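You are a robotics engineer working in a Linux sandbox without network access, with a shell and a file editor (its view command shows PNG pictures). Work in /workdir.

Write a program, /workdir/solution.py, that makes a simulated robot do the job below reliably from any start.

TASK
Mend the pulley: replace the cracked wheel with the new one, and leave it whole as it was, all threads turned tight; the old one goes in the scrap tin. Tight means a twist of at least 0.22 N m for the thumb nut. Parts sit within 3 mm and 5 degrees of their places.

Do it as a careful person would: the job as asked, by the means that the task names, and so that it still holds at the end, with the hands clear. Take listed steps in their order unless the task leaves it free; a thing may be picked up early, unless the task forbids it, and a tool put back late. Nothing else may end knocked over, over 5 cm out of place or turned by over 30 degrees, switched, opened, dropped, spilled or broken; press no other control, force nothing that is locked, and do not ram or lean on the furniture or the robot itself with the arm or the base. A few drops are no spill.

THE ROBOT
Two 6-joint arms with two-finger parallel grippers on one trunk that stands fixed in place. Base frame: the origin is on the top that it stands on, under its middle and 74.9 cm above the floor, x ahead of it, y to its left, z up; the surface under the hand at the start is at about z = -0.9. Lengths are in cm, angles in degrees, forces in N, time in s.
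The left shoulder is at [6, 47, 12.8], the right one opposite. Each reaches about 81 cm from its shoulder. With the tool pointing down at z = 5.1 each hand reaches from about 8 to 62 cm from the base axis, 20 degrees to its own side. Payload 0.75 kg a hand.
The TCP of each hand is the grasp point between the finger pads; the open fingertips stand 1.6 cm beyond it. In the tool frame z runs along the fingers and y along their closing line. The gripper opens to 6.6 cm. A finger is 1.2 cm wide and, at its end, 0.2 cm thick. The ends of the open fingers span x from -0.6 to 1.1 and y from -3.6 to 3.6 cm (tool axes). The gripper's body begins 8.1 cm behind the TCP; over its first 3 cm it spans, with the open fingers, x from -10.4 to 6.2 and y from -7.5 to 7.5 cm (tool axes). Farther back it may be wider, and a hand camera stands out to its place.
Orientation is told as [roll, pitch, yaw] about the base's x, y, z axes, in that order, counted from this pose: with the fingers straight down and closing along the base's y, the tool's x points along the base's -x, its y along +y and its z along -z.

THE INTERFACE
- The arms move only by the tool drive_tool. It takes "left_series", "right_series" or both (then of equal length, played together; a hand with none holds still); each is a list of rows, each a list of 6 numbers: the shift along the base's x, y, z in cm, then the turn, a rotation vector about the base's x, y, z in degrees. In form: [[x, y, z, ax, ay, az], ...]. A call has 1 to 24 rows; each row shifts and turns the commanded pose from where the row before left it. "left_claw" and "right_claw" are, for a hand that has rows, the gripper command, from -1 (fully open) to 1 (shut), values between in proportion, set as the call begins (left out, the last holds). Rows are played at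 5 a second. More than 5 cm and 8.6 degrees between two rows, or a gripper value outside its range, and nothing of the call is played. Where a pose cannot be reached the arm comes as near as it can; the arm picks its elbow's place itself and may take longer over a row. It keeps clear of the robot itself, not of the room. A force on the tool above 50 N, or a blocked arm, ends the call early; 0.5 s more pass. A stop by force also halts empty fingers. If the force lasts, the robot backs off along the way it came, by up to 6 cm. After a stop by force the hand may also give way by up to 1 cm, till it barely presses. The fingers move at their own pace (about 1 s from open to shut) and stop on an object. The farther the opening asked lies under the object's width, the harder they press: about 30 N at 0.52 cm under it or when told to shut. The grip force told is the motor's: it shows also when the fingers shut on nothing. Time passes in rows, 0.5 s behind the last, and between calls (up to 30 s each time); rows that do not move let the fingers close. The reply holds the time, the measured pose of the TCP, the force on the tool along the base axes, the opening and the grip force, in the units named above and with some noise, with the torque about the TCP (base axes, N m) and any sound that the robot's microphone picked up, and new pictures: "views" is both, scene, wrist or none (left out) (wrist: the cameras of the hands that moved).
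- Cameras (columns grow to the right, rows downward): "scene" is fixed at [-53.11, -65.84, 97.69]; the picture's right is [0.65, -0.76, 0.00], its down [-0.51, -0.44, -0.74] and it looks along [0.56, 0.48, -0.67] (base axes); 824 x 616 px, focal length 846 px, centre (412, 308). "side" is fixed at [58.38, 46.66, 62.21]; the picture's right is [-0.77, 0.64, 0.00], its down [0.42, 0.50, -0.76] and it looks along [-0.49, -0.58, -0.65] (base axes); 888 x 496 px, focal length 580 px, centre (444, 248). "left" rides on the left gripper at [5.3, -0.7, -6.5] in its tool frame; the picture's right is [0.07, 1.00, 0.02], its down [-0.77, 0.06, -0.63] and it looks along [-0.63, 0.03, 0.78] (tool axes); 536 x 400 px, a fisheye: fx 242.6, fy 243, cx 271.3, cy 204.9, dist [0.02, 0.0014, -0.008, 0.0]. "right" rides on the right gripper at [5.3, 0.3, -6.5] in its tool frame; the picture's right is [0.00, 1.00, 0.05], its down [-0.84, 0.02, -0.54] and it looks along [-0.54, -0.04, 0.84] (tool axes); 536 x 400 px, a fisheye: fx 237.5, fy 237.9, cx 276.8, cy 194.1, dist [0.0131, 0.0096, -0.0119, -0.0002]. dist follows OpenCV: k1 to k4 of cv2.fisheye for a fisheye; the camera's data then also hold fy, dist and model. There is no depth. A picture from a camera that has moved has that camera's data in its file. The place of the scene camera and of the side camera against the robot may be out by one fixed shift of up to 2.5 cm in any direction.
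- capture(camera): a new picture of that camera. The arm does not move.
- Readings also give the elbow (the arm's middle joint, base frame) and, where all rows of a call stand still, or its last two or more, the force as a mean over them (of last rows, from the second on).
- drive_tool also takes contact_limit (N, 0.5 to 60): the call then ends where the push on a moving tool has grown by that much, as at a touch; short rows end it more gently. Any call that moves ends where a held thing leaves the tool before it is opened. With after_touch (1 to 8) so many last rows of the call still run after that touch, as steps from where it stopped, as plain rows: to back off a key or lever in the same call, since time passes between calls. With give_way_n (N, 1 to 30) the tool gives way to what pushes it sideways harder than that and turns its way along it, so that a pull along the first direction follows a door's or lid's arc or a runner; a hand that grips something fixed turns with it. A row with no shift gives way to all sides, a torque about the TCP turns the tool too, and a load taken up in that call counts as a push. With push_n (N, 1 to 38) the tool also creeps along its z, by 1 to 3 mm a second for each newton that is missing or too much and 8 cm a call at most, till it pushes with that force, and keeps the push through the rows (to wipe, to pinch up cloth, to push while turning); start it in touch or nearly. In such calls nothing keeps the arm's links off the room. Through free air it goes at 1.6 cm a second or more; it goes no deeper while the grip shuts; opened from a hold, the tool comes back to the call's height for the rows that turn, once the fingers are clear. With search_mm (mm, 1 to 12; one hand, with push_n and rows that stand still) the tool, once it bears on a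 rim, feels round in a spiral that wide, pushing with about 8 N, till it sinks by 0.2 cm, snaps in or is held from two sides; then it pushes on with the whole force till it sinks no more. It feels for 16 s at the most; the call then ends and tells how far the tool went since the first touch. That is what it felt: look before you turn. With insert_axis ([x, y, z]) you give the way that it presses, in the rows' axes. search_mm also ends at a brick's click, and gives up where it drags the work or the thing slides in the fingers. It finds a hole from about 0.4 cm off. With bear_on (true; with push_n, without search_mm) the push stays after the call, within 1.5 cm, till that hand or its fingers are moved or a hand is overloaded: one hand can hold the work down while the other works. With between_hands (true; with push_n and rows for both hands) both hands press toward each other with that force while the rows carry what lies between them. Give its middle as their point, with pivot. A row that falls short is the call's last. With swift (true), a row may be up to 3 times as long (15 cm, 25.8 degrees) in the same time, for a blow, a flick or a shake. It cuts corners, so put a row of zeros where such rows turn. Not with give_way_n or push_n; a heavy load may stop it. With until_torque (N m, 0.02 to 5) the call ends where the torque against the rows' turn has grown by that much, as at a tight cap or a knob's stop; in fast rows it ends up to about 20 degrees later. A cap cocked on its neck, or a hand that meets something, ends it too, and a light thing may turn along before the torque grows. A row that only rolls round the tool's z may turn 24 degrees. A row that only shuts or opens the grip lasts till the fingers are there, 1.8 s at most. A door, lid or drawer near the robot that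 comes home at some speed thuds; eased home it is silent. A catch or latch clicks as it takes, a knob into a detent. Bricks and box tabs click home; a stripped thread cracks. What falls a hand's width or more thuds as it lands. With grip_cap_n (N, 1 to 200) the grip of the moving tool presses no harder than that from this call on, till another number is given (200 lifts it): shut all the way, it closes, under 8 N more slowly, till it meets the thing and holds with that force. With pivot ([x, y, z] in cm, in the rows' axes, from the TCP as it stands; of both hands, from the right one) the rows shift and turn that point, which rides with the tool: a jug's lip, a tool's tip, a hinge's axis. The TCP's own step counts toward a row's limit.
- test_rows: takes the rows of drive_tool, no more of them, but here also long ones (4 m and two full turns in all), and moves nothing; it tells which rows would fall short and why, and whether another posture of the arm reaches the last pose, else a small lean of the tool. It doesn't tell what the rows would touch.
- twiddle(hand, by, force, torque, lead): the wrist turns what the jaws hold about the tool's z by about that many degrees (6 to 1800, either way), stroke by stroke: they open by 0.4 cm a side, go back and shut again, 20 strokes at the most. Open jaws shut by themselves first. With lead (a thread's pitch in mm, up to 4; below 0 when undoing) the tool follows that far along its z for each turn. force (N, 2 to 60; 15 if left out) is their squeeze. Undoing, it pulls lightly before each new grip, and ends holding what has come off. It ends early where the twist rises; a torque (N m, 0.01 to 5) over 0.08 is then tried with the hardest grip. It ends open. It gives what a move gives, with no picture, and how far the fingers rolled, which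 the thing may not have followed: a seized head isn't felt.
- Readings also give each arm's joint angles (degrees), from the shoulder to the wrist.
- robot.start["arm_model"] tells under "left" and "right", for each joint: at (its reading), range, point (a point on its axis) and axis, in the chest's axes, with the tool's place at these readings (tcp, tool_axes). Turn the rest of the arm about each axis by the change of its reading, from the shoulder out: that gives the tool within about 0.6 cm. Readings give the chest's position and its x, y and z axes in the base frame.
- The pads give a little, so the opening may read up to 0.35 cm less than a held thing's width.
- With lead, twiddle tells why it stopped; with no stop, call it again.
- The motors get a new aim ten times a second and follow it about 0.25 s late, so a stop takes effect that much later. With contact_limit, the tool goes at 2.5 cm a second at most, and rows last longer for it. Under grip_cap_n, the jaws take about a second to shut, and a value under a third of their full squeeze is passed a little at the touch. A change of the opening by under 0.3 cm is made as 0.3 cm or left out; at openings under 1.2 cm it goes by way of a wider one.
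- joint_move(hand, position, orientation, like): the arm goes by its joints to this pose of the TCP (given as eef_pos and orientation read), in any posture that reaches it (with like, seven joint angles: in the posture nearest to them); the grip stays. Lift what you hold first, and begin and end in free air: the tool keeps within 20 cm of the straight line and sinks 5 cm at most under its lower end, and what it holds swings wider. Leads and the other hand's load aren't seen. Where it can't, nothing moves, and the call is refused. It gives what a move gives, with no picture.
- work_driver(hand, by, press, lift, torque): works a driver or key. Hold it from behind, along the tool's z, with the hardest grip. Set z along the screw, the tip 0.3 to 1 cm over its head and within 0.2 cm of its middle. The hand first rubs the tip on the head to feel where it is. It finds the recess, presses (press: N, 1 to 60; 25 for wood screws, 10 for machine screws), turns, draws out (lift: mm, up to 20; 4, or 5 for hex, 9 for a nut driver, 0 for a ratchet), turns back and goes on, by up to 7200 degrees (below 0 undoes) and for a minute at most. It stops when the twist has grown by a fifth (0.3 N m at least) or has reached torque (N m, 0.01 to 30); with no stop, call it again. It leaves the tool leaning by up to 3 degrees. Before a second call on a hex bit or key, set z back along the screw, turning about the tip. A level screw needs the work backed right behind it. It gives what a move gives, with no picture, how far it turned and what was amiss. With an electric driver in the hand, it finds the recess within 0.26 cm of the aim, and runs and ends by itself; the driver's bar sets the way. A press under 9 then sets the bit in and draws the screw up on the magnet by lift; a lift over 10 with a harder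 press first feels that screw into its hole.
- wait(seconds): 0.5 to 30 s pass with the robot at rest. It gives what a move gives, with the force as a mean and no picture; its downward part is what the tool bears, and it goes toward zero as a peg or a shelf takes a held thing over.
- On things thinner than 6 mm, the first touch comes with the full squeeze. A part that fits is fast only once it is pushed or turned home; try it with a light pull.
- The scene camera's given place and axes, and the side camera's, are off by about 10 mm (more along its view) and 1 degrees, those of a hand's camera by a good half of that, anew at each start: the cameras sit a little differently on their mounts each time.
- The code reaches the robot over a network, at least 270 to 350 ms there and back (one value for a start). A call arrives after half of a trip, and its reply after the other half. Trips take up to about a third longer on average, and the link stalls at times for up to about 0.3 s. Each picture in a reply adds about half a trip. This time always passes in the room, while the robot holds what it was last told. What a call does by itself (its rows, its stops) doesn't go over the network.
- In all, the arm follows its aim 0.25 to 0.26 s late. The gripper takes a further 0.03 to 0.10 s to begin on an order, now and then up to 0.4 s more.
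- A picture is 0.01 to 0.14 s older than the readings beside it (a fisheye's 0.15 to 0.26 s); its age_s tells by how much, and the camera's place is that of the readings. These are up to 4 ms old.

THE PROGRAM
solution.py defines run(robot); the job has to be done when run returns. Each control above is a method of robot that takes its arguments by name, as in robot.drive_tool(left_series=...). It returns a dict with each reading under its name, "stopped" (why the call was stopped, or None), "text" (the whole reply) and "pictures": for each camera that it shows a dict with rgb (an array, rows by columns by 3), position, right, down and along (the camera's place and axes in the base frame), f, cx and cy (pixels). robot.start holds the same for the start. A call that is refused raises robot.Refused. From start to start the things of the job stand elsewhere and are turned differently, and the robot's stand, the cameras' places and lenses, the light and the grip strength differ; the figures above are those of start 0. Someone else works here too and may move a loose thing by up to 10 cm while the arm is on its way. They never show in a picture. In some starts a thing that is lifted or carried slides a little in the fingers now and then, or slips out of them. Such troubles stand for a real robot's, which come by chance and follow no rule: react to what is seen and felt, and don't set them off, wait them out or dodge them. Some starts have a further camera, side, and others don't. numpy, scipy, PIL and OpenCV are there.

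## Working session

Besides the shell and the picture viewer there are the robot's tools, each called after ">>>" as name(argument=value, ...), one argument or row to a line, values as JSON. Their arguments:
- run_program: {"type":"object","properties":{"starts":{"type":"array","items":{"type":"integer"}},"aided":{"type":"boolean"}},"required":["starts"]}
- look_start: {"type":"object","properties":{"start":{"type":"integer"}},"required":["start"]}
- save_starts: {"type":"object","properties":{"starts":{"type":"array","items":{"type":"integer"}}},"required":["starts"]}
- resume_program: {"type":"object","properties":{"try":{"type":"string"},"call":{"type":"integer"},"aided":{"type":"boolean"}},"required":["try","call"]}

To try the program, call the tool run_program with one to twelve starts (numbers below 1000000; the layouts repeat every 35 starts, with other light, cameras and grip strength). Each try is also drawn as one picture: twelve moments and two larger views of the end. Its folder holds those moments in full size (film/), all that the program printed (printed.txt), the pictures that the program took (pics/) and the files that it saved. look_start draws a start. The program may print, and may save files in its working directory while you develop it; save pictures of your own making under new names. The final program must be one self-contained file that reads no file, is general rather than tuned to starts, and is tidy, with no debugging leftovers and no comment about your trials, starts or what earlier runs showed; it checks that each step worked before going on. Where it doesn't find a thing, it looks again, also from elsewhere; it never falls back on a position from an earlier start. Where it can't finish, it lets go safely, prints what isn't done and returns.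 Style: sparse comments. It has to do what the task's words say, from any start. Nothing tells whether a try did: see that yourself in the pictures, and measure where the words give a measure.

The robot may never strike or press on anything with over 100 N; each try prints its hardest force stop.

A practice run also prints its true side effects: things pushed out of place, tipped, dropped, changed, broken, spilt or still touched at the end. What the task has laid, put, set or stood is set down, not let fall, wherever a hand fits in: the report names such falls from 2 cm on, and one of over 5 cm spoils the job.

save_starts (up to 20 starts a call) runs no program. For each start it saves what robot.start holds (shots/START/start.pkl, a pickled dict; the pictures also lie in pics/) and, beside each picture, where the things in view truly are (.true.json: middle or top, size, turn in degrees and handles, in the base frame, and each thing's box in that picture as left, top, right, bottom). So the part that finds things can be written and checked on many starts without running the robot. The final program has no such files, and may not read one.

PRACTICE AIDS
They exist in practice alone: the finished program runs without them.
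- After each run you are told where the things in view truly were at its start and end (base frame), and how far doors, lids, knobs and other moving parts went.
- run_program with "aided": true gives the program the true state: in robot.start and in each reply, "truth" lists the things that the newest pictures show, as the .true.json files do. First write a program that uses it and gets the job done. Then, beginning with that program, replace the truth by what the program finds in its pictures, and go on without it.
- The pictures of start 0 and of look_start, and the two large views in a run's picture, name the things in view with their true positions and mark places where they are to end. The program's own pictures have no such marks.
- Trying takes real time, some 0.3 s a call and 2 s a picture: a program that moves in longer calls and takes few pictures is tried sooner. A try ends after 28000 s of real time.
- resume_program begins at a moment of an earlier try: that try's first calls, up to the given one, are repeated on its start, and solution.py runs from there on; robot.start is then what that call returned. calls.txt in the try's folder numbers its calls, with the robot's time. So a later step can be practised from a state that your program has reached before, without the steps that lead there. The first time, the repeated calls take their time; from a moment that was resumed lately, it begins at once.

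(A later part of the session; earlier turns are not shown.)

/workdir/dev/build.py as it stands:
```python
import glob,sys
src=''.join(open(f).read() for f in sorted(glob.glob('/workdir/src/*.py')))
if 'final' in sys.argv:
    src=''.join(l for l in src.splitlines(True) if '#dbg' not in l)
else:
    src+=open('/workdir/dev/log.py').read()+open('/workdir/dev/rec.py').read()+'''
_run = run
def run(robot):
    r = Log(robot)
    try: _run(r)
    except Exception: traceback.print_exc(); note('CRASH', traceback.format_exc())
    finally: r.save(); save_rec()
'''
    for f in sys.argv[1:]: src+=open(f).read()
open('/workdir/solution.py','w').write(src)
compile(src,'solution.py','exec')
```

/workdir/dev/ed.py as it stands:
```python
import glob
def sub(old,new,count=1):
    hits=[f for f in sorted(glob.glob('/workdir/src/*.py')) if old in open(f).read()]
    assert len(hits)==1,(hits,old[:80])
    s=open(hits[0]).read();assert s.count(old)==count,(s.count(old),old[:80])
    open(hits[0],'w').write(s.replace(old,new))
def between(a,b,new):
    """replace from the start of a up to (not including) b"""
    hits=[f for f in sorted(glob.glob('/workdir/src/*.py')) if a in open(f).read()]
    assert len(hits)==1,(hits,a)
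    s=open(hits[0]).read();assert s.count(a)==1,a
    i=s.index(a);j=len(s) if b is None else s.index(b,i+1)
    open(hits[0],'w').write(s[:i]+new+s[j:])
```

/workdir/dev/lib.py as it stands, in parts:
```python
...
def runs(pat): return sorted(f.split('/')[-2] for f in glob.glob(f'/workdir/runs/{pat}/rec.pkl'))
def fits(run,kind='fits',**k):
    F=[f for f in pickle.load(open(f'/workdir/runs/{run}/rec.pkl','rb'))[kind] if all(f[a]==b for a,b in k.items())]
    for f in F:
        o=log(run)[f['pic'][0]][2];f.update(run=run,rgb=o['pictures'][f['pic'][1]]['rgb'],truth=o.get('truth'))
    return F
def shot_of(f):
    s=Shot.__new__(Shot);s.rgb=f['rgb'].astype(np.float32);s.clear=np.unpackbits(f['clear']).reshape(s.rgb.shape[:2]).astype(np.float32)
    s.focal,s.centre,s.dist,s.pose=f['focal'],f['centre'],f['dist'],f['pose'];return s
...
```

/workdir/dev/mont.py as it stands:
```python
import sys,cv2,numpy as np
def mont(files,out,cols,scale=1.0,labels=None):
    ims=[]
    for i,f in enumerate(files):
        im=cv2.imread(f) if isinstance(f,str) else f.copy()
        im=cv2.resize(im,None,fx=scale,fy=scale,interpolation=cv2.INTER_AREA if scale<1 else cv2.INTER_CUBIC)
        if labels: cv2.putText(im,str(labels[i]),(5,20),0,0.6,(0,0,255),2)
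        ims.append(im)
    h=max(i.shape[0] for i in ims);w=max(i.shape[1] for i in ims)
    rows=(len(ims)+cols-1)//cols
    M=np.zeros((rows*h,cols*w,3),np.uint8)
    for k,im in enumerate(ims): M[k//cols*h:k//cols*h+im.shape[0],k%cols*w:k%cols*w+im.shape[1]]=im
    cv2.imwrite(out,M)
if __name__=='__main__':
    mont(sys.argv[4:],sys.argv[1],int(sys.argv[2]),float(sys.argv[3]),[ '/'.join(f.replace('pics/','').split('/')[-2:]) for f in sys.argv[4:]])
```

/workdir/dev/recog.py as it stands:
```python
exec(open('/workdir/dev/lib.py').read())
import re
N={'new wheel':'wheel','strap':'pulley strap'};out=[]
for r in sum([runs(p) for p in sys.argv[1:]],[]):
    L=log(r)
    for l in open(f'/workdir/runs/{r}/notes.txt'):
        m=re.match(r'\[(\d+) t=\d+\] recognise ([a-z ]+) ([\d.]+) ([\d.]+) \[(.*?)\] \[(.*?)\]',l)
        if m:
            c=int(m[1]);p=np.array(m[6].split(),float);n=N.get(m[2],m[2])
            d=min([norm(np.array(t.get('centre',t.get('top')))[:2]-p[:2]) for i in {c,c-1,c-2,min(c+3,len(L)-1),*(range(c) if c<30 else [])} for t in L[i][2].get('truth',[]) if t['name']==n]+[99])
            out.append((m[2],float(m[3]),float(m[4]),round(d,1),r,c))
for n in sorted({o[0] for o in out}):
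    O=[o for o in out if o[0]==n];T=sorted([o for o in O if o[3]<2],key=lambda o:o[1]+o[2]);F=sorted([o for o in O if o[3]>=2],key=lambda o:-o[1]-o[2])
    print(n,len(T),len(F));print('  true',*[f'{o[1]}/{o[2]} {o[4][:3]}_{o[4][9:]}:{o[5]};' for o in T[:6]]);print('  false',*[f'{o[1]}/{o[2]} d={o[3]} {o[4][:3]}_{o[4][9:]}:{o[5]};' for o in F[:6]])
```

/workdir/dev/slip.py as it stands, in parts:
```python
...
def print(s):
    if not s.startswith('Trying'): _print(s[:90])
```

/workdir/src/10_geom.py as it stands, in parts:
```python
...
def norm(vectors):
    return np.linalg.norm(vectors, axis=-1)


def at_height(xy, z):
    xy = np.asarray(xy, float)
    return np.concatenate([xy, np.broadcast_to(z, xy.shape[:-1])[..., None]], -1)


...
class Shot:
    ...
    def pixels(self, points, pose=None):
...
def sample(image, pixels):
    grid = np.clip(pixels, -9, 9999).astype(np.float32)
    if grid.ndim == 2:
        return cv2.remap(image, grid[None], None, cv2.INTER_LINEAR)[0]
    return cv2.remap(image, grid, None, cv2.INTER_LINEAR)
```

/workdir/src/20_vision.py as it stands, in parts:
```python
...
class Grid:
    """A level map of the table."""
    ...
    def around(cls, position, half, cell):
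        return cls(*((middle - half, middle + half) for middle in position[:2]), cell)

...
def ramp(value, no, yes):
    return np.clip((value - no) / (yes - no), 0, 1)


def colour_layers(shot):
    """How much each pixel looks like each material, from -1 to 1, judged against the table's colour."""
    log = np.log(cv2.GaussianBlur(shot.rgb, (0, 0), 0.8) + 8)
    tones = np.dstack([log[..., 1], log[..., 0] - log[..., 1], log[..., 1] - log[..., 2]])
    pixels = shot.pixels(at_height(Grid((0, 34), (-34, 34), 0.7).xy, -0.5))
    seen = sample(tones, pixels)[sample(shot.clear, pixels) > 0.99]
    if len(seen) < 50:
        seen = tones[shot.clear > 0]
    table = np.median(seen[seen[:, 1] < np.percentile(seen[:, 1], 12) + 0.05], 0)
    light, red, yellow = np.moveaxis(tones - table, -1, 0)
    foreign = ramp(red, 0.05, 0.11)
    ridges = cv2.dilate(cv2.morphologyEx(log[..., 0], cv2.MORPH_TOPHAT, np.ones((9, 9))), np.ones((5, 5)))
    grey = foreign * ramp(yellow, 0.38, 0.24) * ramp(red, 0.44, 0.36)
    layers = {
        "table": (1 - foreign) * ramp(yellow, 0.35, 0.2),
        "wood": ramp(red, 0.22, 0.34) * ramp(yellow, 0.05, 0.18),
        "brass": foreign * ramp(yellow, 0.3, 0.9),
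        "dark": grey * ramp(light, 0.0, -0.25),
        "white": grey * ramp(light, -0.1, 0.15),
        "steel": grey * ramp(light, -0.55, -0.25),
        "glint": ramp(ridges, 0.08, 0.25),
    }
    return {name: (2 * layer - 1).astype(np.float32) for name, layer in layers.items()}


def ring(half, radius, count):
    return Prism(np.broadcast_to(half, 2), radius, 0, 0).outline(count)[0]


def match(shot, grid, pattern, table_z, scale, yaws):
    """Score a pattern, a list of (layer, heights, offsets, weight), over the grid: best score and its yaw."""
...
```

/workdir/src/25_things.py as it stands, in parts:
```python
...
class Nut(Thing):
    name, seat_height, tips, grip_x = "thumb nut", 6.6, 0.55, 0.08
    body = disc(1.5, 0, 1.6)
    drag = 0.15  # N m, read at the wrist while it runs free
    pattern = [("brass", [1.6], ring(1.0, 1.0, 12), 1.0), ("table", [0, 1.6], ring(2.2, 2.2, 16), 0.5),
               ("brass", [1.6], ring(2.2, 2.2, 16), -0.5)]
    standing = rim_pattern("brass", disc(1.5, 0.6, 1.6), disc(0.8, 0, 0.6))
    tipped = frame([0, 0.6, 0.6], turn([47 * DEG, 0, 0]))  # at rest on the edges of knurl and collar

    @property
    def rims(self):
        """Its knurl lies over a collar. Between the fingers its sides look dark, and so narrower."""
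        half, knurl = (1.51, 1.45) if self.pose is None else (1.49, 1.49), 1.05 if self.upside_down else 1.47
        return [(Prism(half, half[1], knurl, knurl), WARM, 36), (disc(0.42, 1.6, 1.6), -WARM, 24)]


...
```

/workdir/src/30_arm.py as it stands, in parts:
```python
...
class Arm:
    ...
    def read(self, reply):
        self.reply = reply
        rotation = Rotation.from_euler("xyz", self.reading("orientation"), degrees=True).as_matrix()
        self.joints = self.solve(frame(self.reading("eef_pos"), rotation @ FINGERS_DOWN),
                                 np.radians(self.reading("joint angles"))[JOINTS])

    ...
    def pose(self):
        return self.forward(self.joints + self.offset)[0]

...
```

View /tmp/w.png

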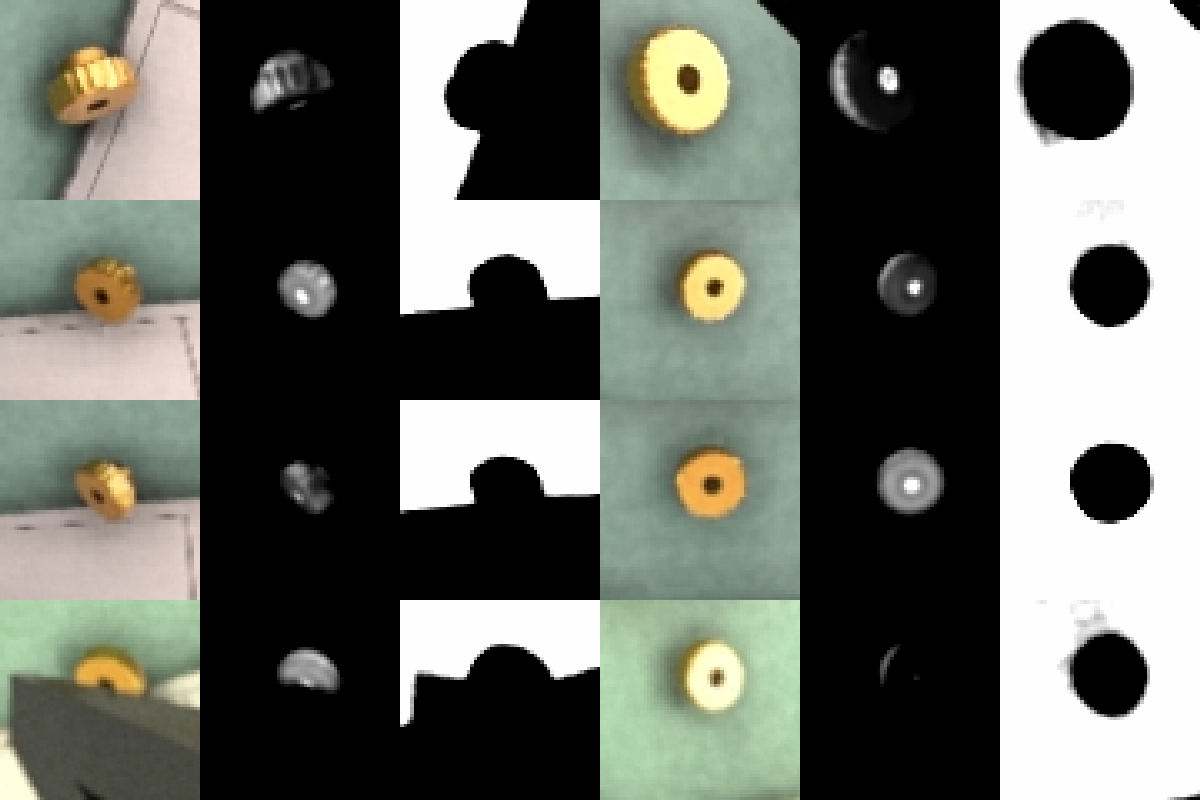

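```bash
cd /workdir && cat > dev/data.py <<'E'
"""collect shots with truth -> /tmp/data/RUN.pkl"""
exec(open('/workdir/dev/lib.py').read())
os.makedirs('/tmp/data',exist_ok=True)
for r in sum([runs(p) for p in sys.argv[1:]],[]):
    F=[f for f in fits(r,'shots') if f['truth'] and f['masked']]
    pickle.dump(F,open(f'/tmp/data/{r}.pkl','wb'));print(r,len(F),end='; ')
E
df -h /tmp /workdir | tail -2; python dev/data.py '021_*' '022_*' '023_*' '026_*' '030_*'; du -sh /tmp/data; grep -h "recognise thumb" runs/0[23]*/notes.txt | grep -v not | awk '$7>0.85{print $6}' | sort -g | head -20 | tr '\n' ' '
```

```text
/dev/vda        252G   10G   72G  13% /
/dev/vda        252G   10G   72G  13% /
021_start100 10; 021_start101 10; 021_start102 10; 021_start103 10; 021_start104 10; 021_start105 10; 021_start106 10; 021_start107 10; 021_start108 10; 021_start109 10; 021_start110 10; 021_start22 10; 022_start100 43; 022_start102 47; 022_start103 45; 022_start104 45; 022_start22 48; 022_start80 64; 022_start86 119; 022_start93 45; 022_start95 39; 022_start97 41; 022_start98 39; 022_start99 43; 023_start140 40; 023_start141 44; 023_start142 43; 023_start143 92; 023_start144 44; 023_start145 59; 023_start146 47; 023_start147 66; 023_start148 28; 023_start171 107; 026_start213 22; 026_start215 18; 026_start219 19; 026_start222 22; 026_start223 19; 026_start232 19; 026_start233 25; 026_start236 56; 026_start240 19; 026_start242 30; 030_start257 45; 030_start258 58; 030_start259 67; 030_start260 33; 030_start261 51; 030_start262 45; 030_start263 35; 030_start264 49; 030_start265 43; 030_start266 114; 030_start267 42; 030_start268 65; 1.4G	/tmp/data
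0.62 0.64 0.64 0.65 0.65 0.66 0.67 0.68 0.69 0.70 0.71 0.71 0.71 0.71 0.72 0.72 0.73 0.74 0.75 0.75 
```

```bash
cd /workdir && cat > dev/ev.py <<'E'
exec(open('/workdir/dev/lib.py').read())
from multiprocessing import Pool
R1,R2=ring(1.0,1.0,12),ring(2.2,2.2,16)
def one(p):
    out=[];last={}
    for f in pickle.load(open(p,'rb'))[10:70:2]:
        s=shot_of(f);z=f['bench'][2,3];sc=f['scale'];L=s.layers
        log=np.log(cv2.GaussianBlur(s.rgb,(0,0),.8)+8)
        px=s.pixels(at_height(Grid((0,34),(-34,34),.7).xy,-.5));ok=(sample(s.clear,px)>.99)&(sample(L['table'],px)>.5)
        if ok.sum()<20: continue
        yel=log[...,1]-log[...,2];yel=yel-np.median(sample(yel,px)[ok])
        red=log[...,0]-log[...,1];red=red-np.median(sample(red,px)[ok]);fo=ramp(red,.05,.11)
        glare=ramp(log[...,1],np.log(200),np.log(255))
        L['b2']=(2*fo*ramp(yel+.55*glare,.3,.9)-1).astype(np.float32)
        L['b3']=(2*fo*ramp(yel*(1+2*glare),.25,.75)-1).astype(np.float32)
        g=Grid.around(s.pose[:3,3],22,.35);M=[]
        for name,h,o in (('table',[1.6],R1),('table',[0,1.6],R2),*[(k,[1.6],r) for k in ('brass','b2','b3') for r in (R1,R2)]):
            M.append(cv2.GaussianBlur(match(s,g,[(name,h,o,1)],z,sc,[0])[0],(0,0),.5))
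        M=np.dstack(M).astype(np.float16);N=[t for t in f['truth'] if t['name']=='thumb nut' and 'centre' in t]
        gp=s.pixels(at_height(g.xy,z+1.6));far=(np.abs(g.xy[...,1])<46)&(g.xy[...,0]>-14)&(g.xy[...,0]<50);T=[]
        for t in N:
            c=np.array(t['centre']);e=s.pose[:3,3];c2=e+(c-e)*(z+1.6-e[2])/(c[2]-e[2]);d=norm(g.xy-c2[:2]);far&=d>(5 if c[2]<3 else 9)
            if c[2]<z+2.5 and t['tilt'] in(0,180) and (d<2.5).any() and sample(s.clear,gp[d<3.5]).min()>.99: T.append(M[d<2.5])
        C=M[far];C=C[(C[:,0]<.3)|(C[:,2]>-.5)]
        out.append((f['run'],f['call'],T,np.unique(C.round(1),axis=0)))
    return out
with Pool(2) as P: O=sum(P.map(one,sorted(glob.glob('/tmp/data/0*.pkl'))),[])
pickle.dump(O,open('/tmp/ev.pkl','wb'));print(len(O))
E
time python dev/ev.py; cat > /tmp/t.py <<'E'
import pickle,numpy as np
O=pickle.load(open('/tmp/ev.pkl','rb'))
for k in range(3):
  for w in ((0,.5,1,-.5),(-.5,.7,.8,-.5),(-.6,.8,.6,-.4),(-1,1,.6,-.4)):
    W=np.zeros(8);W[:2]=w[:2];W[2+2*k:4+2*k]=w[2:];W/=abs(W).sum()
    t=[(m@W).max() for o in O for m in o[2]];f=[(o[3]@W).max() for o in O if len(o[3])]
    print(k,w,len(t),np.percentile(t,[0,1,3,10,50]).round(2),'false',np.percentile(f,[50,90,97,99,100]).round(2))
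E
python /tmp/t.py
```

```text
758
0 (0, 0.5, 1, -0.5) 264 [-0.21 -0.1   0.06  0.31  0.82] false [0.3  0.33 0.35 0.35 0.38]
0 (-0.5, 0.7, 0.8, -0.5) 264 [-0.17 -0.06  0.31  0.52  0.87] false [0.3  0.34 0.35 0.37 0.41]
0 (-0.6, 0.8, 0.6, -0.4) 264 [-0.17 -0.04  0.38  0.6   0.89] false [0.33 0.37 0.4  0.43 0.5 ]
0 (-1, 1, 0.6, -0.4) 264 [-0.19 -0.02  0.47  0.66  0.91] false [0.36 0.46 0.49 0.52 0.6 ]
1 (0, 0.5, 1, -0.5) 264 [-0.21 -0.12  0.19  0.61  0.88] false [0.3  0.33 0.35 0.38 0.42]
1 (-0.5, 0.7, 0.8, -0.5) 264 [-0.18 -0.06  0.36  0.71  0.91] false [0.31 0.34 0.39 0.43 0.47]
1 (-0.6, 0.8, 0.6, -0.4) 264 [-0.18 -0.05  0.43  0.74  0.92] false [0.33 0.38 0.43 0.48 0.53]
1 (-1, 1, 0.6, -0.4) 264 [-0.21 -0.03  0.49  0.77  0.93] false [0.37 0.47 0.51 0.54 0.6 ]
2 (0, 0.5, 1, -0.5) 264 [-0.22 -0.11  0.11  0.71  0.93] false [0.33 0.37 0.42 0.45 0.53]
2 (-0.5, 0.7, 0.8, -0.5) 264 [-0.2  -0.06  0.34  0.77  0.94] false [0.32 0.42 0.48 0.5  0.52]
2 (-0.6, 0.8, 0.6, -0.4) 264 [-0.19 -0.04  0.4   0.78  0.95] false [0.33 0.43 0.48 0.52 0.53]
2 (-1, 1, 0.6, -0.4) 264 [-0.22 -0.02  0.49  0.79  0.95] false [0.38 0.49 0.53 0.57 0.6 ]
real	0m20.926s
user	0m35.036s
sys	0m1.494s
```

```bash
cd /workdir && python - <<'E'
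exec(open('dev/ed.py').read())
sub('''    grey = foreign * ramp''','''    glare = ramp(log[..., 1], np.log(200), np.log(255))  # bleaches brass
    grey = foreign * ramp''')
sub('ramp(yellow, 0.3, 0.9)','ramp(yellow + 0.55 * glare, 0.3, 0.9)')
sub('''[("brass", [1.6], ring(1.0, 1.0, 12), 1.0), ("table", [0, 1.6], ring(2.2, 2.2, 16), 0.5),
               ("brass", [1.6], ring(2.2, 2.2, 16), -0.5)]''','''[("brass", [1.6], ring(1.0, 1.0, 12), 0.8), ("brass", [1.6], ring(2.2, 2.2, 16), -0.5),
               ("table", [1.6], ring(1.0, 1.0, 12), -0.5), ("table", [0, 1.6], ring(2.2, 2.2, 16), 0.7)]''')
E
grep -c "not recognised" runs/02[269]*/notes.txt runs/030*/notes.txt | grep -v ":0" | tr '\n' ' '; grep "not recognised" runs/029*/notes.txt runs/030*2{57,58,59,61,63,64,65,67,68}/notes.txt | sed 's/np.float64//g' | cut -c5-120; python dev/recog.py '030_*' '026_*' 2>&1 | cut -c1-330; for n in "strap" "new wheel" "cracked wheel" "thumb nut"; do echo "$n close_on:" $(grep -h "close_on $n" runs/02[269]*/notes.txt runs/030*/notes.txt | sed 's/.*close_on [a-z ]*\[//; s/\].*//' | awk '{print ($2>$1?$2:$1)}' | sort -g | awk '$1>0.29' | head -14 | tr '\n' ' '); done; for k in bearings nut_height mount; do echo $k $(grep -h "\] $k" runs/02[269]*/notes.txt runs/030*/notes.txt | awk '{print $4}' | sort -g | head -12 | tr '\n' ' '); done; grep -h "\] seated" runs/02[269]*/notes.txt runs/030*/notes.txt | sed 's/new wheel/wheel/' | awk '{print $5,$4}' | sort -g | head -8 | tr '\n' ' '
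```

```text
runs/022_start80/notes.txt:19 runs/022_start86/notes.txt:104 runs/029_start281/notes.txt:1 runs/029_start289/notes.txt:5 runs/030_start259/notes.txt:5 runs/030_start262/notes.txt:1 runs/030_start266/notes.txt:78 runs/030_start268/notes.txt:5 /029_start281/notes.txt:[232 t=434] not recognised cracked wheel [(0.45775130987167356)]
/029_start289/notes.txt:[267 t=495] not recognised cracked wheel [(0.42983618974685667)]
/029_start289/notes.txt:[269 t=500] not recognised cracked wheel [(0.44577679634094236)]
/029_start289/notes.txt:[271 t=505] not recognised cracked wheel [(0.4882269263267517)]
/029_start289/notes.txt:[274 t=515] not recognised cracked wheel [(0.44983760118484495)]
/029_start289/notes.txt:[277 t=524] not recognised cracked wheel [(0.49011067152023313)]
/030_start259/notes.txt:[260 t=492] not recognised cracked wheel [(0.3289016246795654)]
/030_start259/notes.txt:[464 t=811] not recognised thumb nut [(0.3125)]
/030_start259/notes.txt:[466 t=815] not recognised thumb nut [(0.39505624771118164)]
/030_start259/notes.txt:[468 t=819] not recognised thumb nut [(0.296875)]
/030_start259/notes.txt:[471 t=830] not recognised thumb nut [(0.270782470703125)]
/030_start268/notes.txt:[439 t=745] not recognised thumb nut [(0.32958984375)]
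/030_start268/notes.txt:[441 t=749] not recognised thumb nut [(0.3034118115901947)]
/030_start268/notes.txt:[443 t=755] not recognised thumb nut [(0.4701203405857086)]
/030_start268/notes.txt:[445 t=759] not recognised thumb nut [(0.302581787109375)]
/030_start268/notes.txt:[587 t=1009] not recognised thumb nut [(0.4581816792488098)]
cracked wheel 26 2
  true 0.33/0.0 030_259:260; 0.4/0.0 030_262:248; 0.67/0.54 030_259:262; 0.61/0.89 030_266:275; 0.85/0.69 030_262:250; 0.63/0.92 030_268:302;
  false 1.0/0.85 d=99 030_267:261; 0.85/0.81 d=99 030_267:297;
new wheel 45 5
  true 0.87/0.51 026_233:23; 0.82/0.79 030_258:23; 0.91/0.72 030_259:306; 0.88/0.75 030_259:331; 0.99/0.67 026_222:23; 1.0/0.71 030_262:331;
  false 1.0/1.0 d=99 030_257:333; 1.0/1.0 d=99 030_267:302; 1.0/1.0 d=99 030_267:327; 1.0/0.96 d=99 030_257:330; 1.0/0.89 d=99 030_267:366;
scrap tin 45 2
  true 0.8/0.38 030_267:23; 0.72/0.49 030_263:225; 0.7/0.51 030_263:244; 0.73/0.56 030_262:308; 0.73/0.57 026_242:23; 0.81/0.49 030_261:23;
  false 0.87/0.49 d=99 030_267:299; 0.83/0.47 d=99 030_267:280;
strap 28 3
  true 0.52/0.7 030_260:334; 0.74/0.66 030_260:357; 0.71/0.7 030_260:337; 0.73/0.77 030_260:352; 0.73/0.78 030_260:347; 0.74/0.79 030_260:342;
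  false 0.98/1.0 d=99 030_266:200; 1.0/0.98 d=99 030_267:414; 0.95/0.99 d=99 030_266:203;
thumb nut 104 89
  true 0.4/0.0 030_259:466; 0.46/0.0 030_268:587; 0.47/0.0 030_268:443; 0.67/0.55 030_267:605; 0.81/0.48 030_262:476; 0.99/0.33 026_242:188;
  false 1.0/1.0 d=99 026_215:197; 1.0/1.0 d=99 026_223:208; 0.99/1.0 d=99 026_219:202; 0.95/1.0 d=99 026_240:196; 0.83/1.0 d=99 026_232:201; 0.33/0.0 d=14.5 030_268:439;
strap close_on: 0.48 0.53 0.54 0.54 0.54 0.54 0.56 0.57 0.57 0.58 0.58 0.58 0.6 0.6
new wheel close_on: 0.92 0.93 0.93 0.93 0.94 0.96 0.97 0.97 0.97 0.97 0.99 0.99 0.99 0.99
cracked wheel close_on: 0.5 0.51 0.57 0.6 0.6 0.6 0.6 0.61 0.61 0.61 0.61 0.61 0.62 0.62
thumb nut close_on: 0.43 0.82 0.88 0.9 0.92 0.92 0.92 0.92 0.93 0.93 0.93 0.97 0.97 0.97
bearings 0.61 0.70 0.73 0.74 0.76 0.76 0.79 0.79 0.79 0.80 0.80 0.80
nut_height 0.00 0.00 0.00 0.02 0.07 0.07 0.83 0.83 0.85 0.85 0.87 0.87
mount 0.95 0.95 0.95 0.95 0.97 0.97 0.97 0.97 0.97 0.97 0.98 0.98
0.51 strap 0.56 strap 0.56 strap 0.57 strap 0.57 strap 0.58 strap 0.58 strap 0.58 strap 
```

```bash
cd /workdir && ls && ls runs | tail -5 && wc -l src/*.py && python dev/build.py final && awk 'length>120' solution.py | head && grep -n "note(\|#dbg\|truth" solution.py | head
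```

```text
dev
pics
runs
shots
solution.py
src
start0
030_start264
030_start265
030_start266
030_start267
030_start268
  169 src/10_geom.py
  242 src/20_vision.py
   85 src/25_things.py
  222 src/30_arm.py
  146 src/40_bench.py
  749 src/50_job.py
 1613 total
```

```bash
cd /workdir && cat src/10_geom.py src/20_vision.py src/25_things.py
```

```text
"""Replace the cracked wheel of the airer pulley. Lengths in cm, angles in radians."""
import itertools
from functools import cached_property

import cv2
import numpy as np
from scipy.ndimage import distance_transform_edt, map_coordinates
from scipy.optimize import least_squares
from scipy.spatial.transform import Rotation

DEG = np.pi / 180
FULL_TURN = np.arange(0, 360, 5) * DEG
HALF_TURN = FULL_TURN[:36]
UP = np.array([0.0, 0.0, 1.0])
FINGERS_DOWN = np.diag([-1.0, 1.0, -1.0])


class Trouble(Exception):
    """A step did not work."""


# ---------------------------------------------------------------- geometry

def frame(position=(0, 0, 0), rotation=None):
    pose = np.eye(4)
    pose[:3, 3] = position
    if rotation is not None:
        pose[:3, :3] = rotation
    return pose


def turn(vector):
    return cv2.Rodrigues(np.array(vector, float))[0]


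def turn_of(rotation):
    return Rotation.from_matrix(rotation).as_rotvec()


def level(position, yaw=0.0):
    return frame(position, turn(UP * yaw))


def hand_down(position, yaw):
    return frame(position, turn(UP * yaw) @ FINGERS_DOWN)


def yaw_of(pose):
    return np.arctan2(-pose[0, 1], pose[1, 1])


def inverse(pose):
    return frame(-pose[:3, 3] @ pose[:3, :3], pose[:3, :3].T)


def carry(pose, points):
    return np.asarray(points, float) @ pose[:3, :3].T + pose[:3, 3]


def nudged(pose, change):
    """The pose shifted by change[:3] and turned on the spot by change[3:]."""
    rotation = turn(change[3:6]) if len(change) > 3 else np.eye(3)
    return frame(pose[:3, 3] + change[:3], rotation @ pose[:3, :3])


def spread_of(cm, degrees):
    return np.r_[np.broadcast_to(cm, 3), np.broadcast_to(degrees, 3) * DEG]


def gap(pose, origin):
    return np.r_[pose[:3, 3] - origin[:3, 3], turn_of(pose[:3, :3] @ origin[:3, :3].T)]


def wrap(angle, period=2 * np.pi):
    return (angle + period / 2) % period - period / 2


def same_way(yaw, pose):
    """The yaw or its opposite, whichever is nearer to that of the pose, if there is one."""
    return yaw if pose is None else yaw_of(pose) + wrap(yaw - yaw_of(pose), np.pi)


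def norm(vectors):
    return np.linalg.norm(vectors, axis=-1)


def at_height(xy, z):
    xy = np.asarray(xy, float)
    return np.concatenate([xy, np.broadcast_to(z, xy.shape[:-1])[..., None]], -1)


class Prism:
    """An upright box with rounded corners; a disc is the fully rounded case."""

    def __init__(self, half, radius, low, high, centre=(0, 0)):
        self.half, self.centre = np.array(half, float), np.array(centre, float)
        self.radius, self.low, self.high = radius, low, high

    def moved(self, xy, z):
        return Prism(self.half, self.radius, self.low + z, self.high + z, self.centre + xy)

    def distance(self, xy):
        d = np.abs(xy - self.centre) - self.half + self.radius
        return norm(np.maximum(d, 0)) + np.minimum(d.max(-1), 0) - self.radius

    def outline(self, count):
        """Evenly spread rim points and their outward normals."""
        core, arc = self.half - self.radius, self.radius * np.pi / 2
        ends = np.cumsum(np.array([0, arc, 2 * core[0], arc, 2 * core[1], arc, 2 * core[0], arc, 2 * core[1]]) + 1e-9)
        way = (np.arange(count) + 0.5) / count * ends[-1]
        angle = np.interp(way, ends, np.array([0, 1, 1, 2, 2, 3, 3, 4, 4]) * np.pi / 2)
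        x = np.interp(way, ends, [1, 1, -1, -1, -1, -1, 1, 1, 1])
        y = np.interp(way, ends, [1, 1, 1, 1, -1, -1, -1, -1, 1])
        normals = np.c_[np.cos(angle), np.sin(angle)]
        return self.centre + np.c_[x, y] * core + self.radius * normals, normals

    def hides(self, points, eye, margin=0.25):
        hidden = np.zeros(len(points), bool)
        for z in np.linspace(self.low, self.high, 4):
            part = (z - points[:, 2]) / (eye[2] - points[:, 2])
            crossing = points[:, :2] + part[:, None] * (eye[:2] - points[:, :2])
            hidden |= (part > 0) & (part < 1) & (self.distance(crossing) < margin)
        return hidden


def disc(radius, low, high, centre=(0, 0)):
    return Prism((radius, radius), radius, low, high, centre)


class Shot:
    """A picture and the pose of its camera."""

    def __init__(self, picture, pose=None):
        self.rgb = picture["rgb"].astype(np.float32)
        self.focal = np.array([picture["f"], picture.get("fy", picture["f"])])
        self.centre = np.array([picture["cx"], picture["cy"]])
        self.dist = picture["dist"] if picture.get("model") == "fisheye" else None
        axes = np.array([picture["right"], picture["down"], picture["along"]]).T
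        self.pose = frame(picture["position"], Rotation.from_matrix(axes).as_matrix()) if pose is None else pose
        self.clear = np.ones(self.rgb.shape[:2], np.float32)

    @cached_property
    def layers(self):
        return colour_layers(self)

    def pixels(self, points, pose=None):
        p = carry(inverse(self.pose if pose is None else pose), points)
        if self.dist is None:
            scale = 1 / np.maximum(p[..., 2], 1e-3)
        else:
            radius = np.hypot(p[..., 0], p[..., 1]) + 1e-9
            angle = np.arctan2(radius, p[..., 2])
            scale = angle * np.polyval([*self.dist[::-1], 1], np.minimum(angle, 1.4) ** 2) / radius
        return self.centre + self.focal * p[..., :2] * scale[..., None]

    def mask(self, polygon, margin=7):
        polygon = polygon.round().astype(np.int32)
        cv2.fillPoly(self.clear, [polygon], 0)
        cv2.polylines(self.clear, [polygon], True, 0, 2 * margin)

    def mask_round(self, points):
        self.mask(cv2.convexHull(self.pixels(points).astype(np.float32))[:, 0])


def sample(image, pixels):
    grid = np.clip(pixels, -9, 9999).astype(np.float32)
    if grid.ndim == 2:
        return cv2.remap(image, grid[None], None, cv2.INTER_LINEAR)[0]
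    return cv2.remap(image, grid, None, cv2.INTER_LINEAR)


# ---------------------------------------------------------------- shapes
# All at scale 1. The pulley stands on the table with x along its board; a part has its foot at z = 0.

WARM = np.array([1.0, 0.0, -1.0])
BRIGHT = np.array([0.35, 0.45, 0.2])
RED = np.array([1.0, 0.0, -0.3])
COOL = np.array([0.0, 0.7, 0.3])
PALE = np.array([0.5, 0.0, 0.5])
YELLOW = np.array([0.5, 0.5, -1.0])
BLUE = np.array([0.0, 0.0, 1.0])
NOT_TABLE = np.array([1.5, -1.5, 0.0])

STUDS = np.array([[-4.4, 0.0], [4.4, 0.0]])
STUD_TOP = 7.82
PITCH = 0.125
THREAD = 0.78
BOARD = Prism((12.96, 5.48), 0.15, 0.0, 2.9)
PLATE = Prism((9.73, 2.37), 1.3, 3.15, 3.65)
POSTS = [disc(0.5, 3.5, STUD_TOP, stud) for stud in STUDS]
BOARD_RIMS = ([(BOARD, WARM, 140), (PLATE, -RED, 110)]
              + [(disc(0.51, 2.9, 3.4, (x, y)), -WARM, 12) for x in (-11.43, 11.43) for y in (-3.83, 3.83)]
              + [(disc(0.32, 3.65, 3.9, (x, 0)), BRIGHT, 10) for x in (-8.6, 8.6)])

# One finger in tool axes, y counted outward from its pad: ridge, tip and far edge.
FINGER = np.array([[1.6, 2.1, -2.4], [0.83, 0.2, 1.6], [0.83, 0.0, 1.6], [-0.15, 0.0, 1.6], [-2.54, 0.68, -5.0]])
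TIP = 1.6
FULL_OPENING = 6.6


def finger_points(points, opening, side):
    return (points + [0, opening / 2, 0]) * [1, side, 1]


def mask_fingers(shot, mount, opening):
    rows, columns = shot.clear.shape
    v, u = np.mgrid[:rows, :columns]
    shot.clear[np.hypot(u - shot.centre[0], v - shot.centre[1]) > min(1.06 * shot.focal[0], 250)] = 0
    line = np.concatenate([np.linspace(a, b, 5) for a, b in zip(FINGER[:-1], FINGER[1:])])
    line = np.r_[[[3.3, 8.0, -3.0], [3.0, 3.0, -3.0]], line, [[-1.2, 0.0, -9.0]]]
    for side in (1, -1):
        edge = shot.pixels(finger_points(line, opening, side), mount)
        shot.mask(np.r_[edge, [[edge[-1, 0], rows + 50], [columns / 2 + side * columns, rows + 50]]])


# ---------------------------------------------------------------- edge fitting

class Edges:
    """Model points matched with the picture's edges, where a colour channel falls outward."""

    def __init__(self, shot, view, points, along, outward, channels, reach, weights=1.0):
        at = shot.pixels(points, view)
        tangents = shot.pixels(points + 0.02 * along, view) - at
        normals = tangents[:, ::-1] * [1, -1] / (norm(tangents)[:, None] + 1e-9)
        normals *= np.sign(np.sum(normals * (shot.pixels(points + 0.02 * outward, view) - at), 1))[:, None]
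        steps = np.arange(-reach - 3, reach + 3.1, 0.5)
        profile = np.einsum("nsc,nc->ns", sample(shot.rgb, at[:, None] + steps[:, None] * normals[:, None]), channels)
        fall = profile[:, :-4] - profile[:, 4:]
        steps = steps[2:-2]
        peak = 4 + np.argmax((fall * (1 - 0.4 * np.abs(steps) / reach))[:, 4:-4], 1)
        window = peak[:, None] + np.arange(-4, 5)
        near = np.take_along_axis(fall, window, 1)
        strength = near[:, 4]
        mass = np.maximum(near - 0.5 * strength[:, None], 0) + 1e-6
        found = at + normals * (np.sum(mass * steps[window], 1) / mass.sum(1))[:, None]
        inside = np.all((at > 4) & (at < np.array(shot.clear.shape[::-1]) - 5), 1)
        visible = inside & (sample(shot.clear, at) > 0.99)
        keep = visible & (strength > 5)
        self.shot, self.expected = shot, int(visible.sum())
        self.points, self.found, self.normals = points[keep], found[keep], normals[keep]
        self.weights = (weights * np.clip(strength / 25, 0.3, 1))[keep]

    def misses(self, view):
        return np.sum((self.shot.pixels(self.points, view) - self.found) * self.normals, 1)

    def residuals(self, view, scale):
        r = self.misses(view) / scale
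        return self.weights * r / (1 + r * r) ** 0.4

    def agreement(self, view):
        return np.sum(np.abs(self.misses(view)) < 1.2) / max(self.expected, 15)


def rim_edges(shot, view, rims, solids, reach):
    """Edges along the silhouettes of rims, a list of (prism, channel, number of points)."""
    eye, rows = view[:3, 3], []
    for prism, channel, count in rims:
        xy, normals = prism.outline(count)
        facing = np.sum((eye[:2] - xy) * normals, 1) > 0
        points = at_height(xy, np.where(facing, prism.low, prism.high))
        seen = np.ones(count, bool)
        for solid in solids:
            if solid.low > prism.low:
                seen &= ~solid.hides(points, eye)
        weights = np.where(facing & (prism.high - prism.low > 0.8), 0.3, 1.0)
        rows.append(np.c_[points, at_height(normals, 0), np.tile(channel, (count, 1)), weights][seen])
    rows = np.concatenate(rows)
    return Edges(shot, view, rows[:, :3], np.cross(UP, rows[:, 3:6]), rows[:, 3:6], rows[:, 6:9], reach, rows[:, 9])


def fit(edges_at, view_of, spread, reaches=(12, 8, 5, 3, 2)):
    """Find the parameters, near zero by spread, at which view_of puts the model on its edges."""
    x = np.zeros(len(spread))
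    for reach in reaches:
        edges = edges_at(view_of(x * spread), reach)
        x = least_squares(lambda y: np.r_[edges.residuals(view_of(y * spread), reach / 4), y], x,
                          method="lm", xtol=1e-3, ftol=1e-3).x
    return x * spread, edges.agreement(view_of(x * spread))


def view_from(camera, pose, scale):
    """The camera's pose in the frame and the units of a model."""
    view = inverse(pose) @ camera
    view[:3, 3] /= scale
    return view


def fit_pose(shot, guesses, scale, rims, spread, solids=()):
    """The pose, near one of the guesses, that best puts the rims on the picture, and how well they agree."""
    results = []
    for guess in guesses:
        change, agreement = fit(lambda view, reach: rim_edges(shot, view, rims, solids, reach),
                                lambda x: view_from(shot.pose, nudged(guess, x), scale), spread)
        results.append((nudged(guess, change), agreement))
        if agreement > 0.8:
            break
    return max(results, key=lambda result: result[1])


def fit_mount(shot, mount):
    """Where a hand's camera sits, by the outline of the open fingers in its picture."""
    rows = []
    for side in (1, -1):
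        finger = finger_points(FINGER, FULL_OPENING, side)
        for corner, parts, outward in ((0, (0.45, 0.95, 10), (1, 0, 0)), (2, (0.2, 0.8, 6), (0, 0, 1)),
                                       (3, (0.04, 0.6, 14), (-1, 0, 0))):
            along = finger[corner + 1] - finger[corner]
            rows += [(finger[corner] + part * along, along, outward, -BRIGHT) for part in np.linspace(*parts)]
    outline = np.moveaxis(np.array(rows), 1, 0)
    results = []
    for x, y in itertools.product(np.linspace(-1.4, 1.4, 5), repeat=2):
        guess = nudged(mount, [x, y, 0])
        change, agreement = fit(lambda view, reach: Edges(shot, view, *outline, reach),
                                lambda step: nudged(guess, step), spread_of(0.6, 0.5), (16, 9, 5, 3, 2))
        results.append((nudged(guess, change), agreement))
    return max(results, key=lambda result: result[1])


# ---------------------------------------------------------------- search on the table

class Grid:
    """A level map of the table."""

    def __init__(self, x_range, y_range, cell):
        self.cell = cell
        self.xy = np.stack(np.meshgrid(np.arange(*x_range, cell), np.arange(*y_range, cell)), -1)

    @classmethod
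    def around(cls, position, half, cell):
        return cls(*((middle - half, middle + half) for middle in position[:2]), cell)

    def view(self, shot, layer, z):
        pixels = shot.pixels(at_height(self.xy, z))
        return sample(layer * shot.clear, pixels)

    def mean_over(self, image, offsets, yaw):
        cells = np.round(offsets @ turn(UP * yaw)[:2, :2].T / self.cell).astype(int)
        size = np.abs(cells).max()
        kernel = np.zeros((2 * size + 1, 2 * size + 1), np.float32)
        np.add.at(kernel, (cells[:, 1] + size, cells[:, 0] + size), 1 / len(cells))
        return cv2.filter2D(image, -1, kernel, borderType=cv2.BORDER_CONSTANT)

    def lookup(self, image, xy):
        return sample(image, (np.asarray(xy) - self.xy[0, 0]) / self.cell)


def ramp(value, no, yes):
    return np.clip((value - no) / (yes - no), 0, 1)


def colour_layers(shot):
    """How much each pixel looks like each material, from -1 to 1, judged against the table's colour."""
    log = np.log(cv2.GaussianBlur(shot.rgb, (0, 0), 0.8) + 8)
    tones = np.dstack([log[..., 1], log[..., 0] - log[..., 1], log[..., 1] - log[..., 2]])
    pixels = shot.pixels(at_height(Grid((0, 34), (-34, 34), 0.7).xy, -0.5))
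    seen = sample(tones, pixels)[sample(shot.clear, pixels) > 0.99]
    if len(seen) < 50:
        seen = tones[shot.clear > 0]
    table = np.median(seen[seen[:, 1] < np.percentile(seen[:, 1], 12) + 0.05], 0)
    light, red, yellow = np.moveaxis(tones - table, -1, 0)
    foreign = ramp(red, 0.05, 0.11)
    ridges = cv2.dilate(cv2.morphologyEx(log[..., 0], cv2.MORPH_TOPHAT, np.ones((9, 9))), np.ones((5, 5)))
    glare = ramp(log[..., 1], np.log(200), np.log(255))  # bleaches brass
    grey = foreign * ramp(yellow, 0.38, 0.24) * ramp(red, 0.44, 0.36)
    layers = {
        "table": (1 - foreign) * ramp(yellow, 0.35, 0.2),
        "wood": ramp(red, 0.22, 0.34) * ramp(yellow, 0.05, 0.18),
        "brass": foreign * ramp(yellow + 0.55 * glare, 0.3, 0.9),
        "dark": grey * ramp(light, 0.0, -0.25),
        "white": grey * ramp(light, -0.1, 0.15),
        "steel": grey * ramp(light, -0.55, -0.25),
        "glint": ramp(ridges, 0.08, 0.25),
    }
    return {name: (2 * layer - 1).astype(np.float32) for name, layer in layers.items()}


def ring(half, radius, count):
    return Prism(np.broadcast_to(half, 2), radius, 0, 0).outline(count)[0]


def match(shot, grid, pattern, table_z, scale, yaws):
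    """Score a pattern, a list of (layer, heights, offsets, weight), over the grid: best score and its yaw."""
    maps = [np.max([grid.view(shot, shot.layers[name], table_z + z * scale) for z in heights], 0)
            for name, heights, _, _ in pattern]
    scores = np.array([sum(weight * grid.mean_over(image, offsets * scale, yaw)
                           for image, (_, _, offsets, weight) in zip(maps, pattern)) for yaw in yaws])
    return scores.max(0) / sum(abs(row[3]) for row in pattern), np.asarray(yaws)[scores.argmax(0)]


def best(grid, scores, yaws):
    cell = np.unravel_index(np.argmax(cv2.GaussianBlur(scores, (0, 0), 0.7)), scores.shape)
    return scores[cell], grid.xy[cell], yaws[cell]


def rim_pattern(layer, *shapes):
    """The pattern of a flat thing that stands on its rim, with its foot toward +y."""
    (length, radius), middle = shapes[0].half, shapes[0].high / 2
    rows = [("table", [0, radius, 2 * radius], ring((length + 0.5, middle + 0.35), 0.6, 40), 1.0)]
    for z in np.linspace(0.2, 2 * radius - 0.2, 5):
        faces = [(x, middle - side) for shape in shapes for side in (shape.low + 0.1, shape.high - 0.1)
                 for x in np.linspace(-length, length, 25) if shape.distance(np.array([x, z - radius])) < -0.05]
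        rows.append((layer, [z], np.array(faces), 0.2))
    return rows


PULLEY_PATTERN = [
    ("wood", [2.9], np.r_[ring((12.0, 4.6), 0.3, 40), ring((10.6, 3.4), 1.0, 30)], 1.0),
    ("table", [0.0, 2.9], ring((13.4, 5.9), 0.5, 50), 1.0),
    ("dark", [6.6], ring((2.2, 1.0), 0.5, 14), 0.5),
    ("brass", [8.2], np.concatenate([ring(1.0, 1.0, 8) + stud for stud in STUDS]), 0.8),
]


# ---------------------------------------------------------------- the loose things

class Thing:
    """A loose thing. Its kind gives its shape and looks, and where the fingers take it."""

    oblong, standing = False, None
    tips = 0.2  # the fingertips' height over its foot
    grip_x = 0.3  # where its middle lies in the hand

    def __init__(self, scale, seat=None):
        self.scale, self.seat, self.seat_yaw = scale, seat, 0.0
        self.pose = None
        self.seated = self.threaded = self.home = self.upside_down = self.on_rim = False

    @property
    def position(self):
        return self.pose[:3, 3]

    @property
    def width(self):
        return 2 * self.body.half[1] * self.scale

    def corners(self, count=16):
        rim = self.body.outline(count)[0]
        return np.r_[at_height(rim, 0), at_height(rim, self.body.high)] * self.scale


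class Nut(Thing):
    name, seat_height, tips, grip_x = "thumb nut", 6.6, 0.55, 0.08
    body = disc(1.5, 0, 1.6)
    drag = 0.15  # N m, read at the wrist while it runs free
    pattern = [("brass", [1.6], ring(1.0, 1.0, 12), 0.8), ("brass", [1.6], ring(2.2, 2.2, 16), -0.5),
               ("table", [1.6], ring(1.0, 1.0, 12), -0.5), ("table", [0, 1.6], ring(2.2, 2.2, 16), 0.7)]
    standing = rim_pattern("brass", disc(1.5, 0.6, 1.6), disc(0.8, 0, 0.6))
    tipped = frame([0, 0.6, 0.6], turn([47 * DEG, 0, 0]))  # at rest on the edges of knurl and collar

    @property
    def rims(self):
        """Its knurl lies over a collar. Between the fingers its sides look dark, and so narrower."""
        half, knurl = (1.51, 1.45) if self.pose is None else (1.49, 1.49), 1.05 if self.upside_down else 1.47
        return [(Prism(half, half[1], knurl, knurl), WARM, 36), (disc(0.42, 1.6, 1.6), -WARM, 24)]


class Strap(Thing):
    name, seat_height, oblong = "strap", 5.6, True
    body = Prism((6.6, 1.58), 0.1, 0, 1.0)
    pattern = [("dark", [1.0], ring((5.9, 1.0), 0.3, 30), 1.0), ("table", [0, 1.0], ring((7.3, 2.3), 0.3, 40), 1.0)]
    standing = rim_pattern("dark", body)

    @property
    def rims(self):
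        """Its holes look dark, but in the hand the camera sees through the nearer one."""
        holes = [(disc(0.47, 1.0, 1.0, stud), -BRIGHT, 16) for stud in STUDS]
        if self.pose is None:
            return [(self.body, -COOL, 90), (disc(0.47, 1.0, 0.0, STUDS[0]), COOL, 24), holes[1]]
        return [(self.body, -RED, 90)] if self.seated else [(self.body, NOT_TABLE, 90), *holes]


class Wheel(Thing):
    name, seat_height = "new wheel", 3.9
    body = disc(2.8, 0, 1.5)
    rims = [(body, PALE, 48), (disc(0.95, 1.5, 1.5), -BLUE, 24)]
    face = np.r_[ring(1.6, 1.6, 10), ring(2.3, 2.3, 16)]
    pattern = [("white", [1.5], face, 1.0), ("white", [1.5], ring(0.5, 0.5, 6), -0.4),
               ("table", [0, 1.5], ring(3.5, 3.5, 24), 1.0), ("white", [1.5], ring(3.8, 3.8, 24), -0.3)]
    standing = rim_pattern("white", body)


class CrackedWheel(Wheel):
    name = "cracked wheel"
    rims = [(Wheel.body, WARM, 48), (disc(0.95, 1.5, 1.5), YELLOW, 24)]
    pattern = [("wood", [1.5], Wheel.face, 1.0), ("table", [0, 1.5], ring(3.5, 3.5, 24), 0.5),
               ("wood", [1.5], ring(3.8, 3.8, 24), -0.5)]
    standing = rim_pattern("wood", Wheel.body)


class Tin(Thing):
    name, oblong, floor = "scrap tin", True, 0.3
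    body = Prism((6.25, 4.8), 1.2, 0, 2.7)
    rims = [(Prism((6.25, 4.8), 1.2, 2.7, 2.7), RED, 80)]
    pattern = [("steel", [0.3, 2.7], ring((5.3, 3.9), 1.0, 36), 1.0), ("table", [2.7], ring((5.7, 4.2), 1.0, 36), -0.5),
               ("glint", [2.7], ring((6.1, 4.65), 1.2, 60), 1.0),
               ("table", [0, 2.7], ring((7.1, 5.6), 1.2, 44), 1.0), ("steel", [2.7], ring((7.3, 5.8), 1.2, 44), -0.5)]
```

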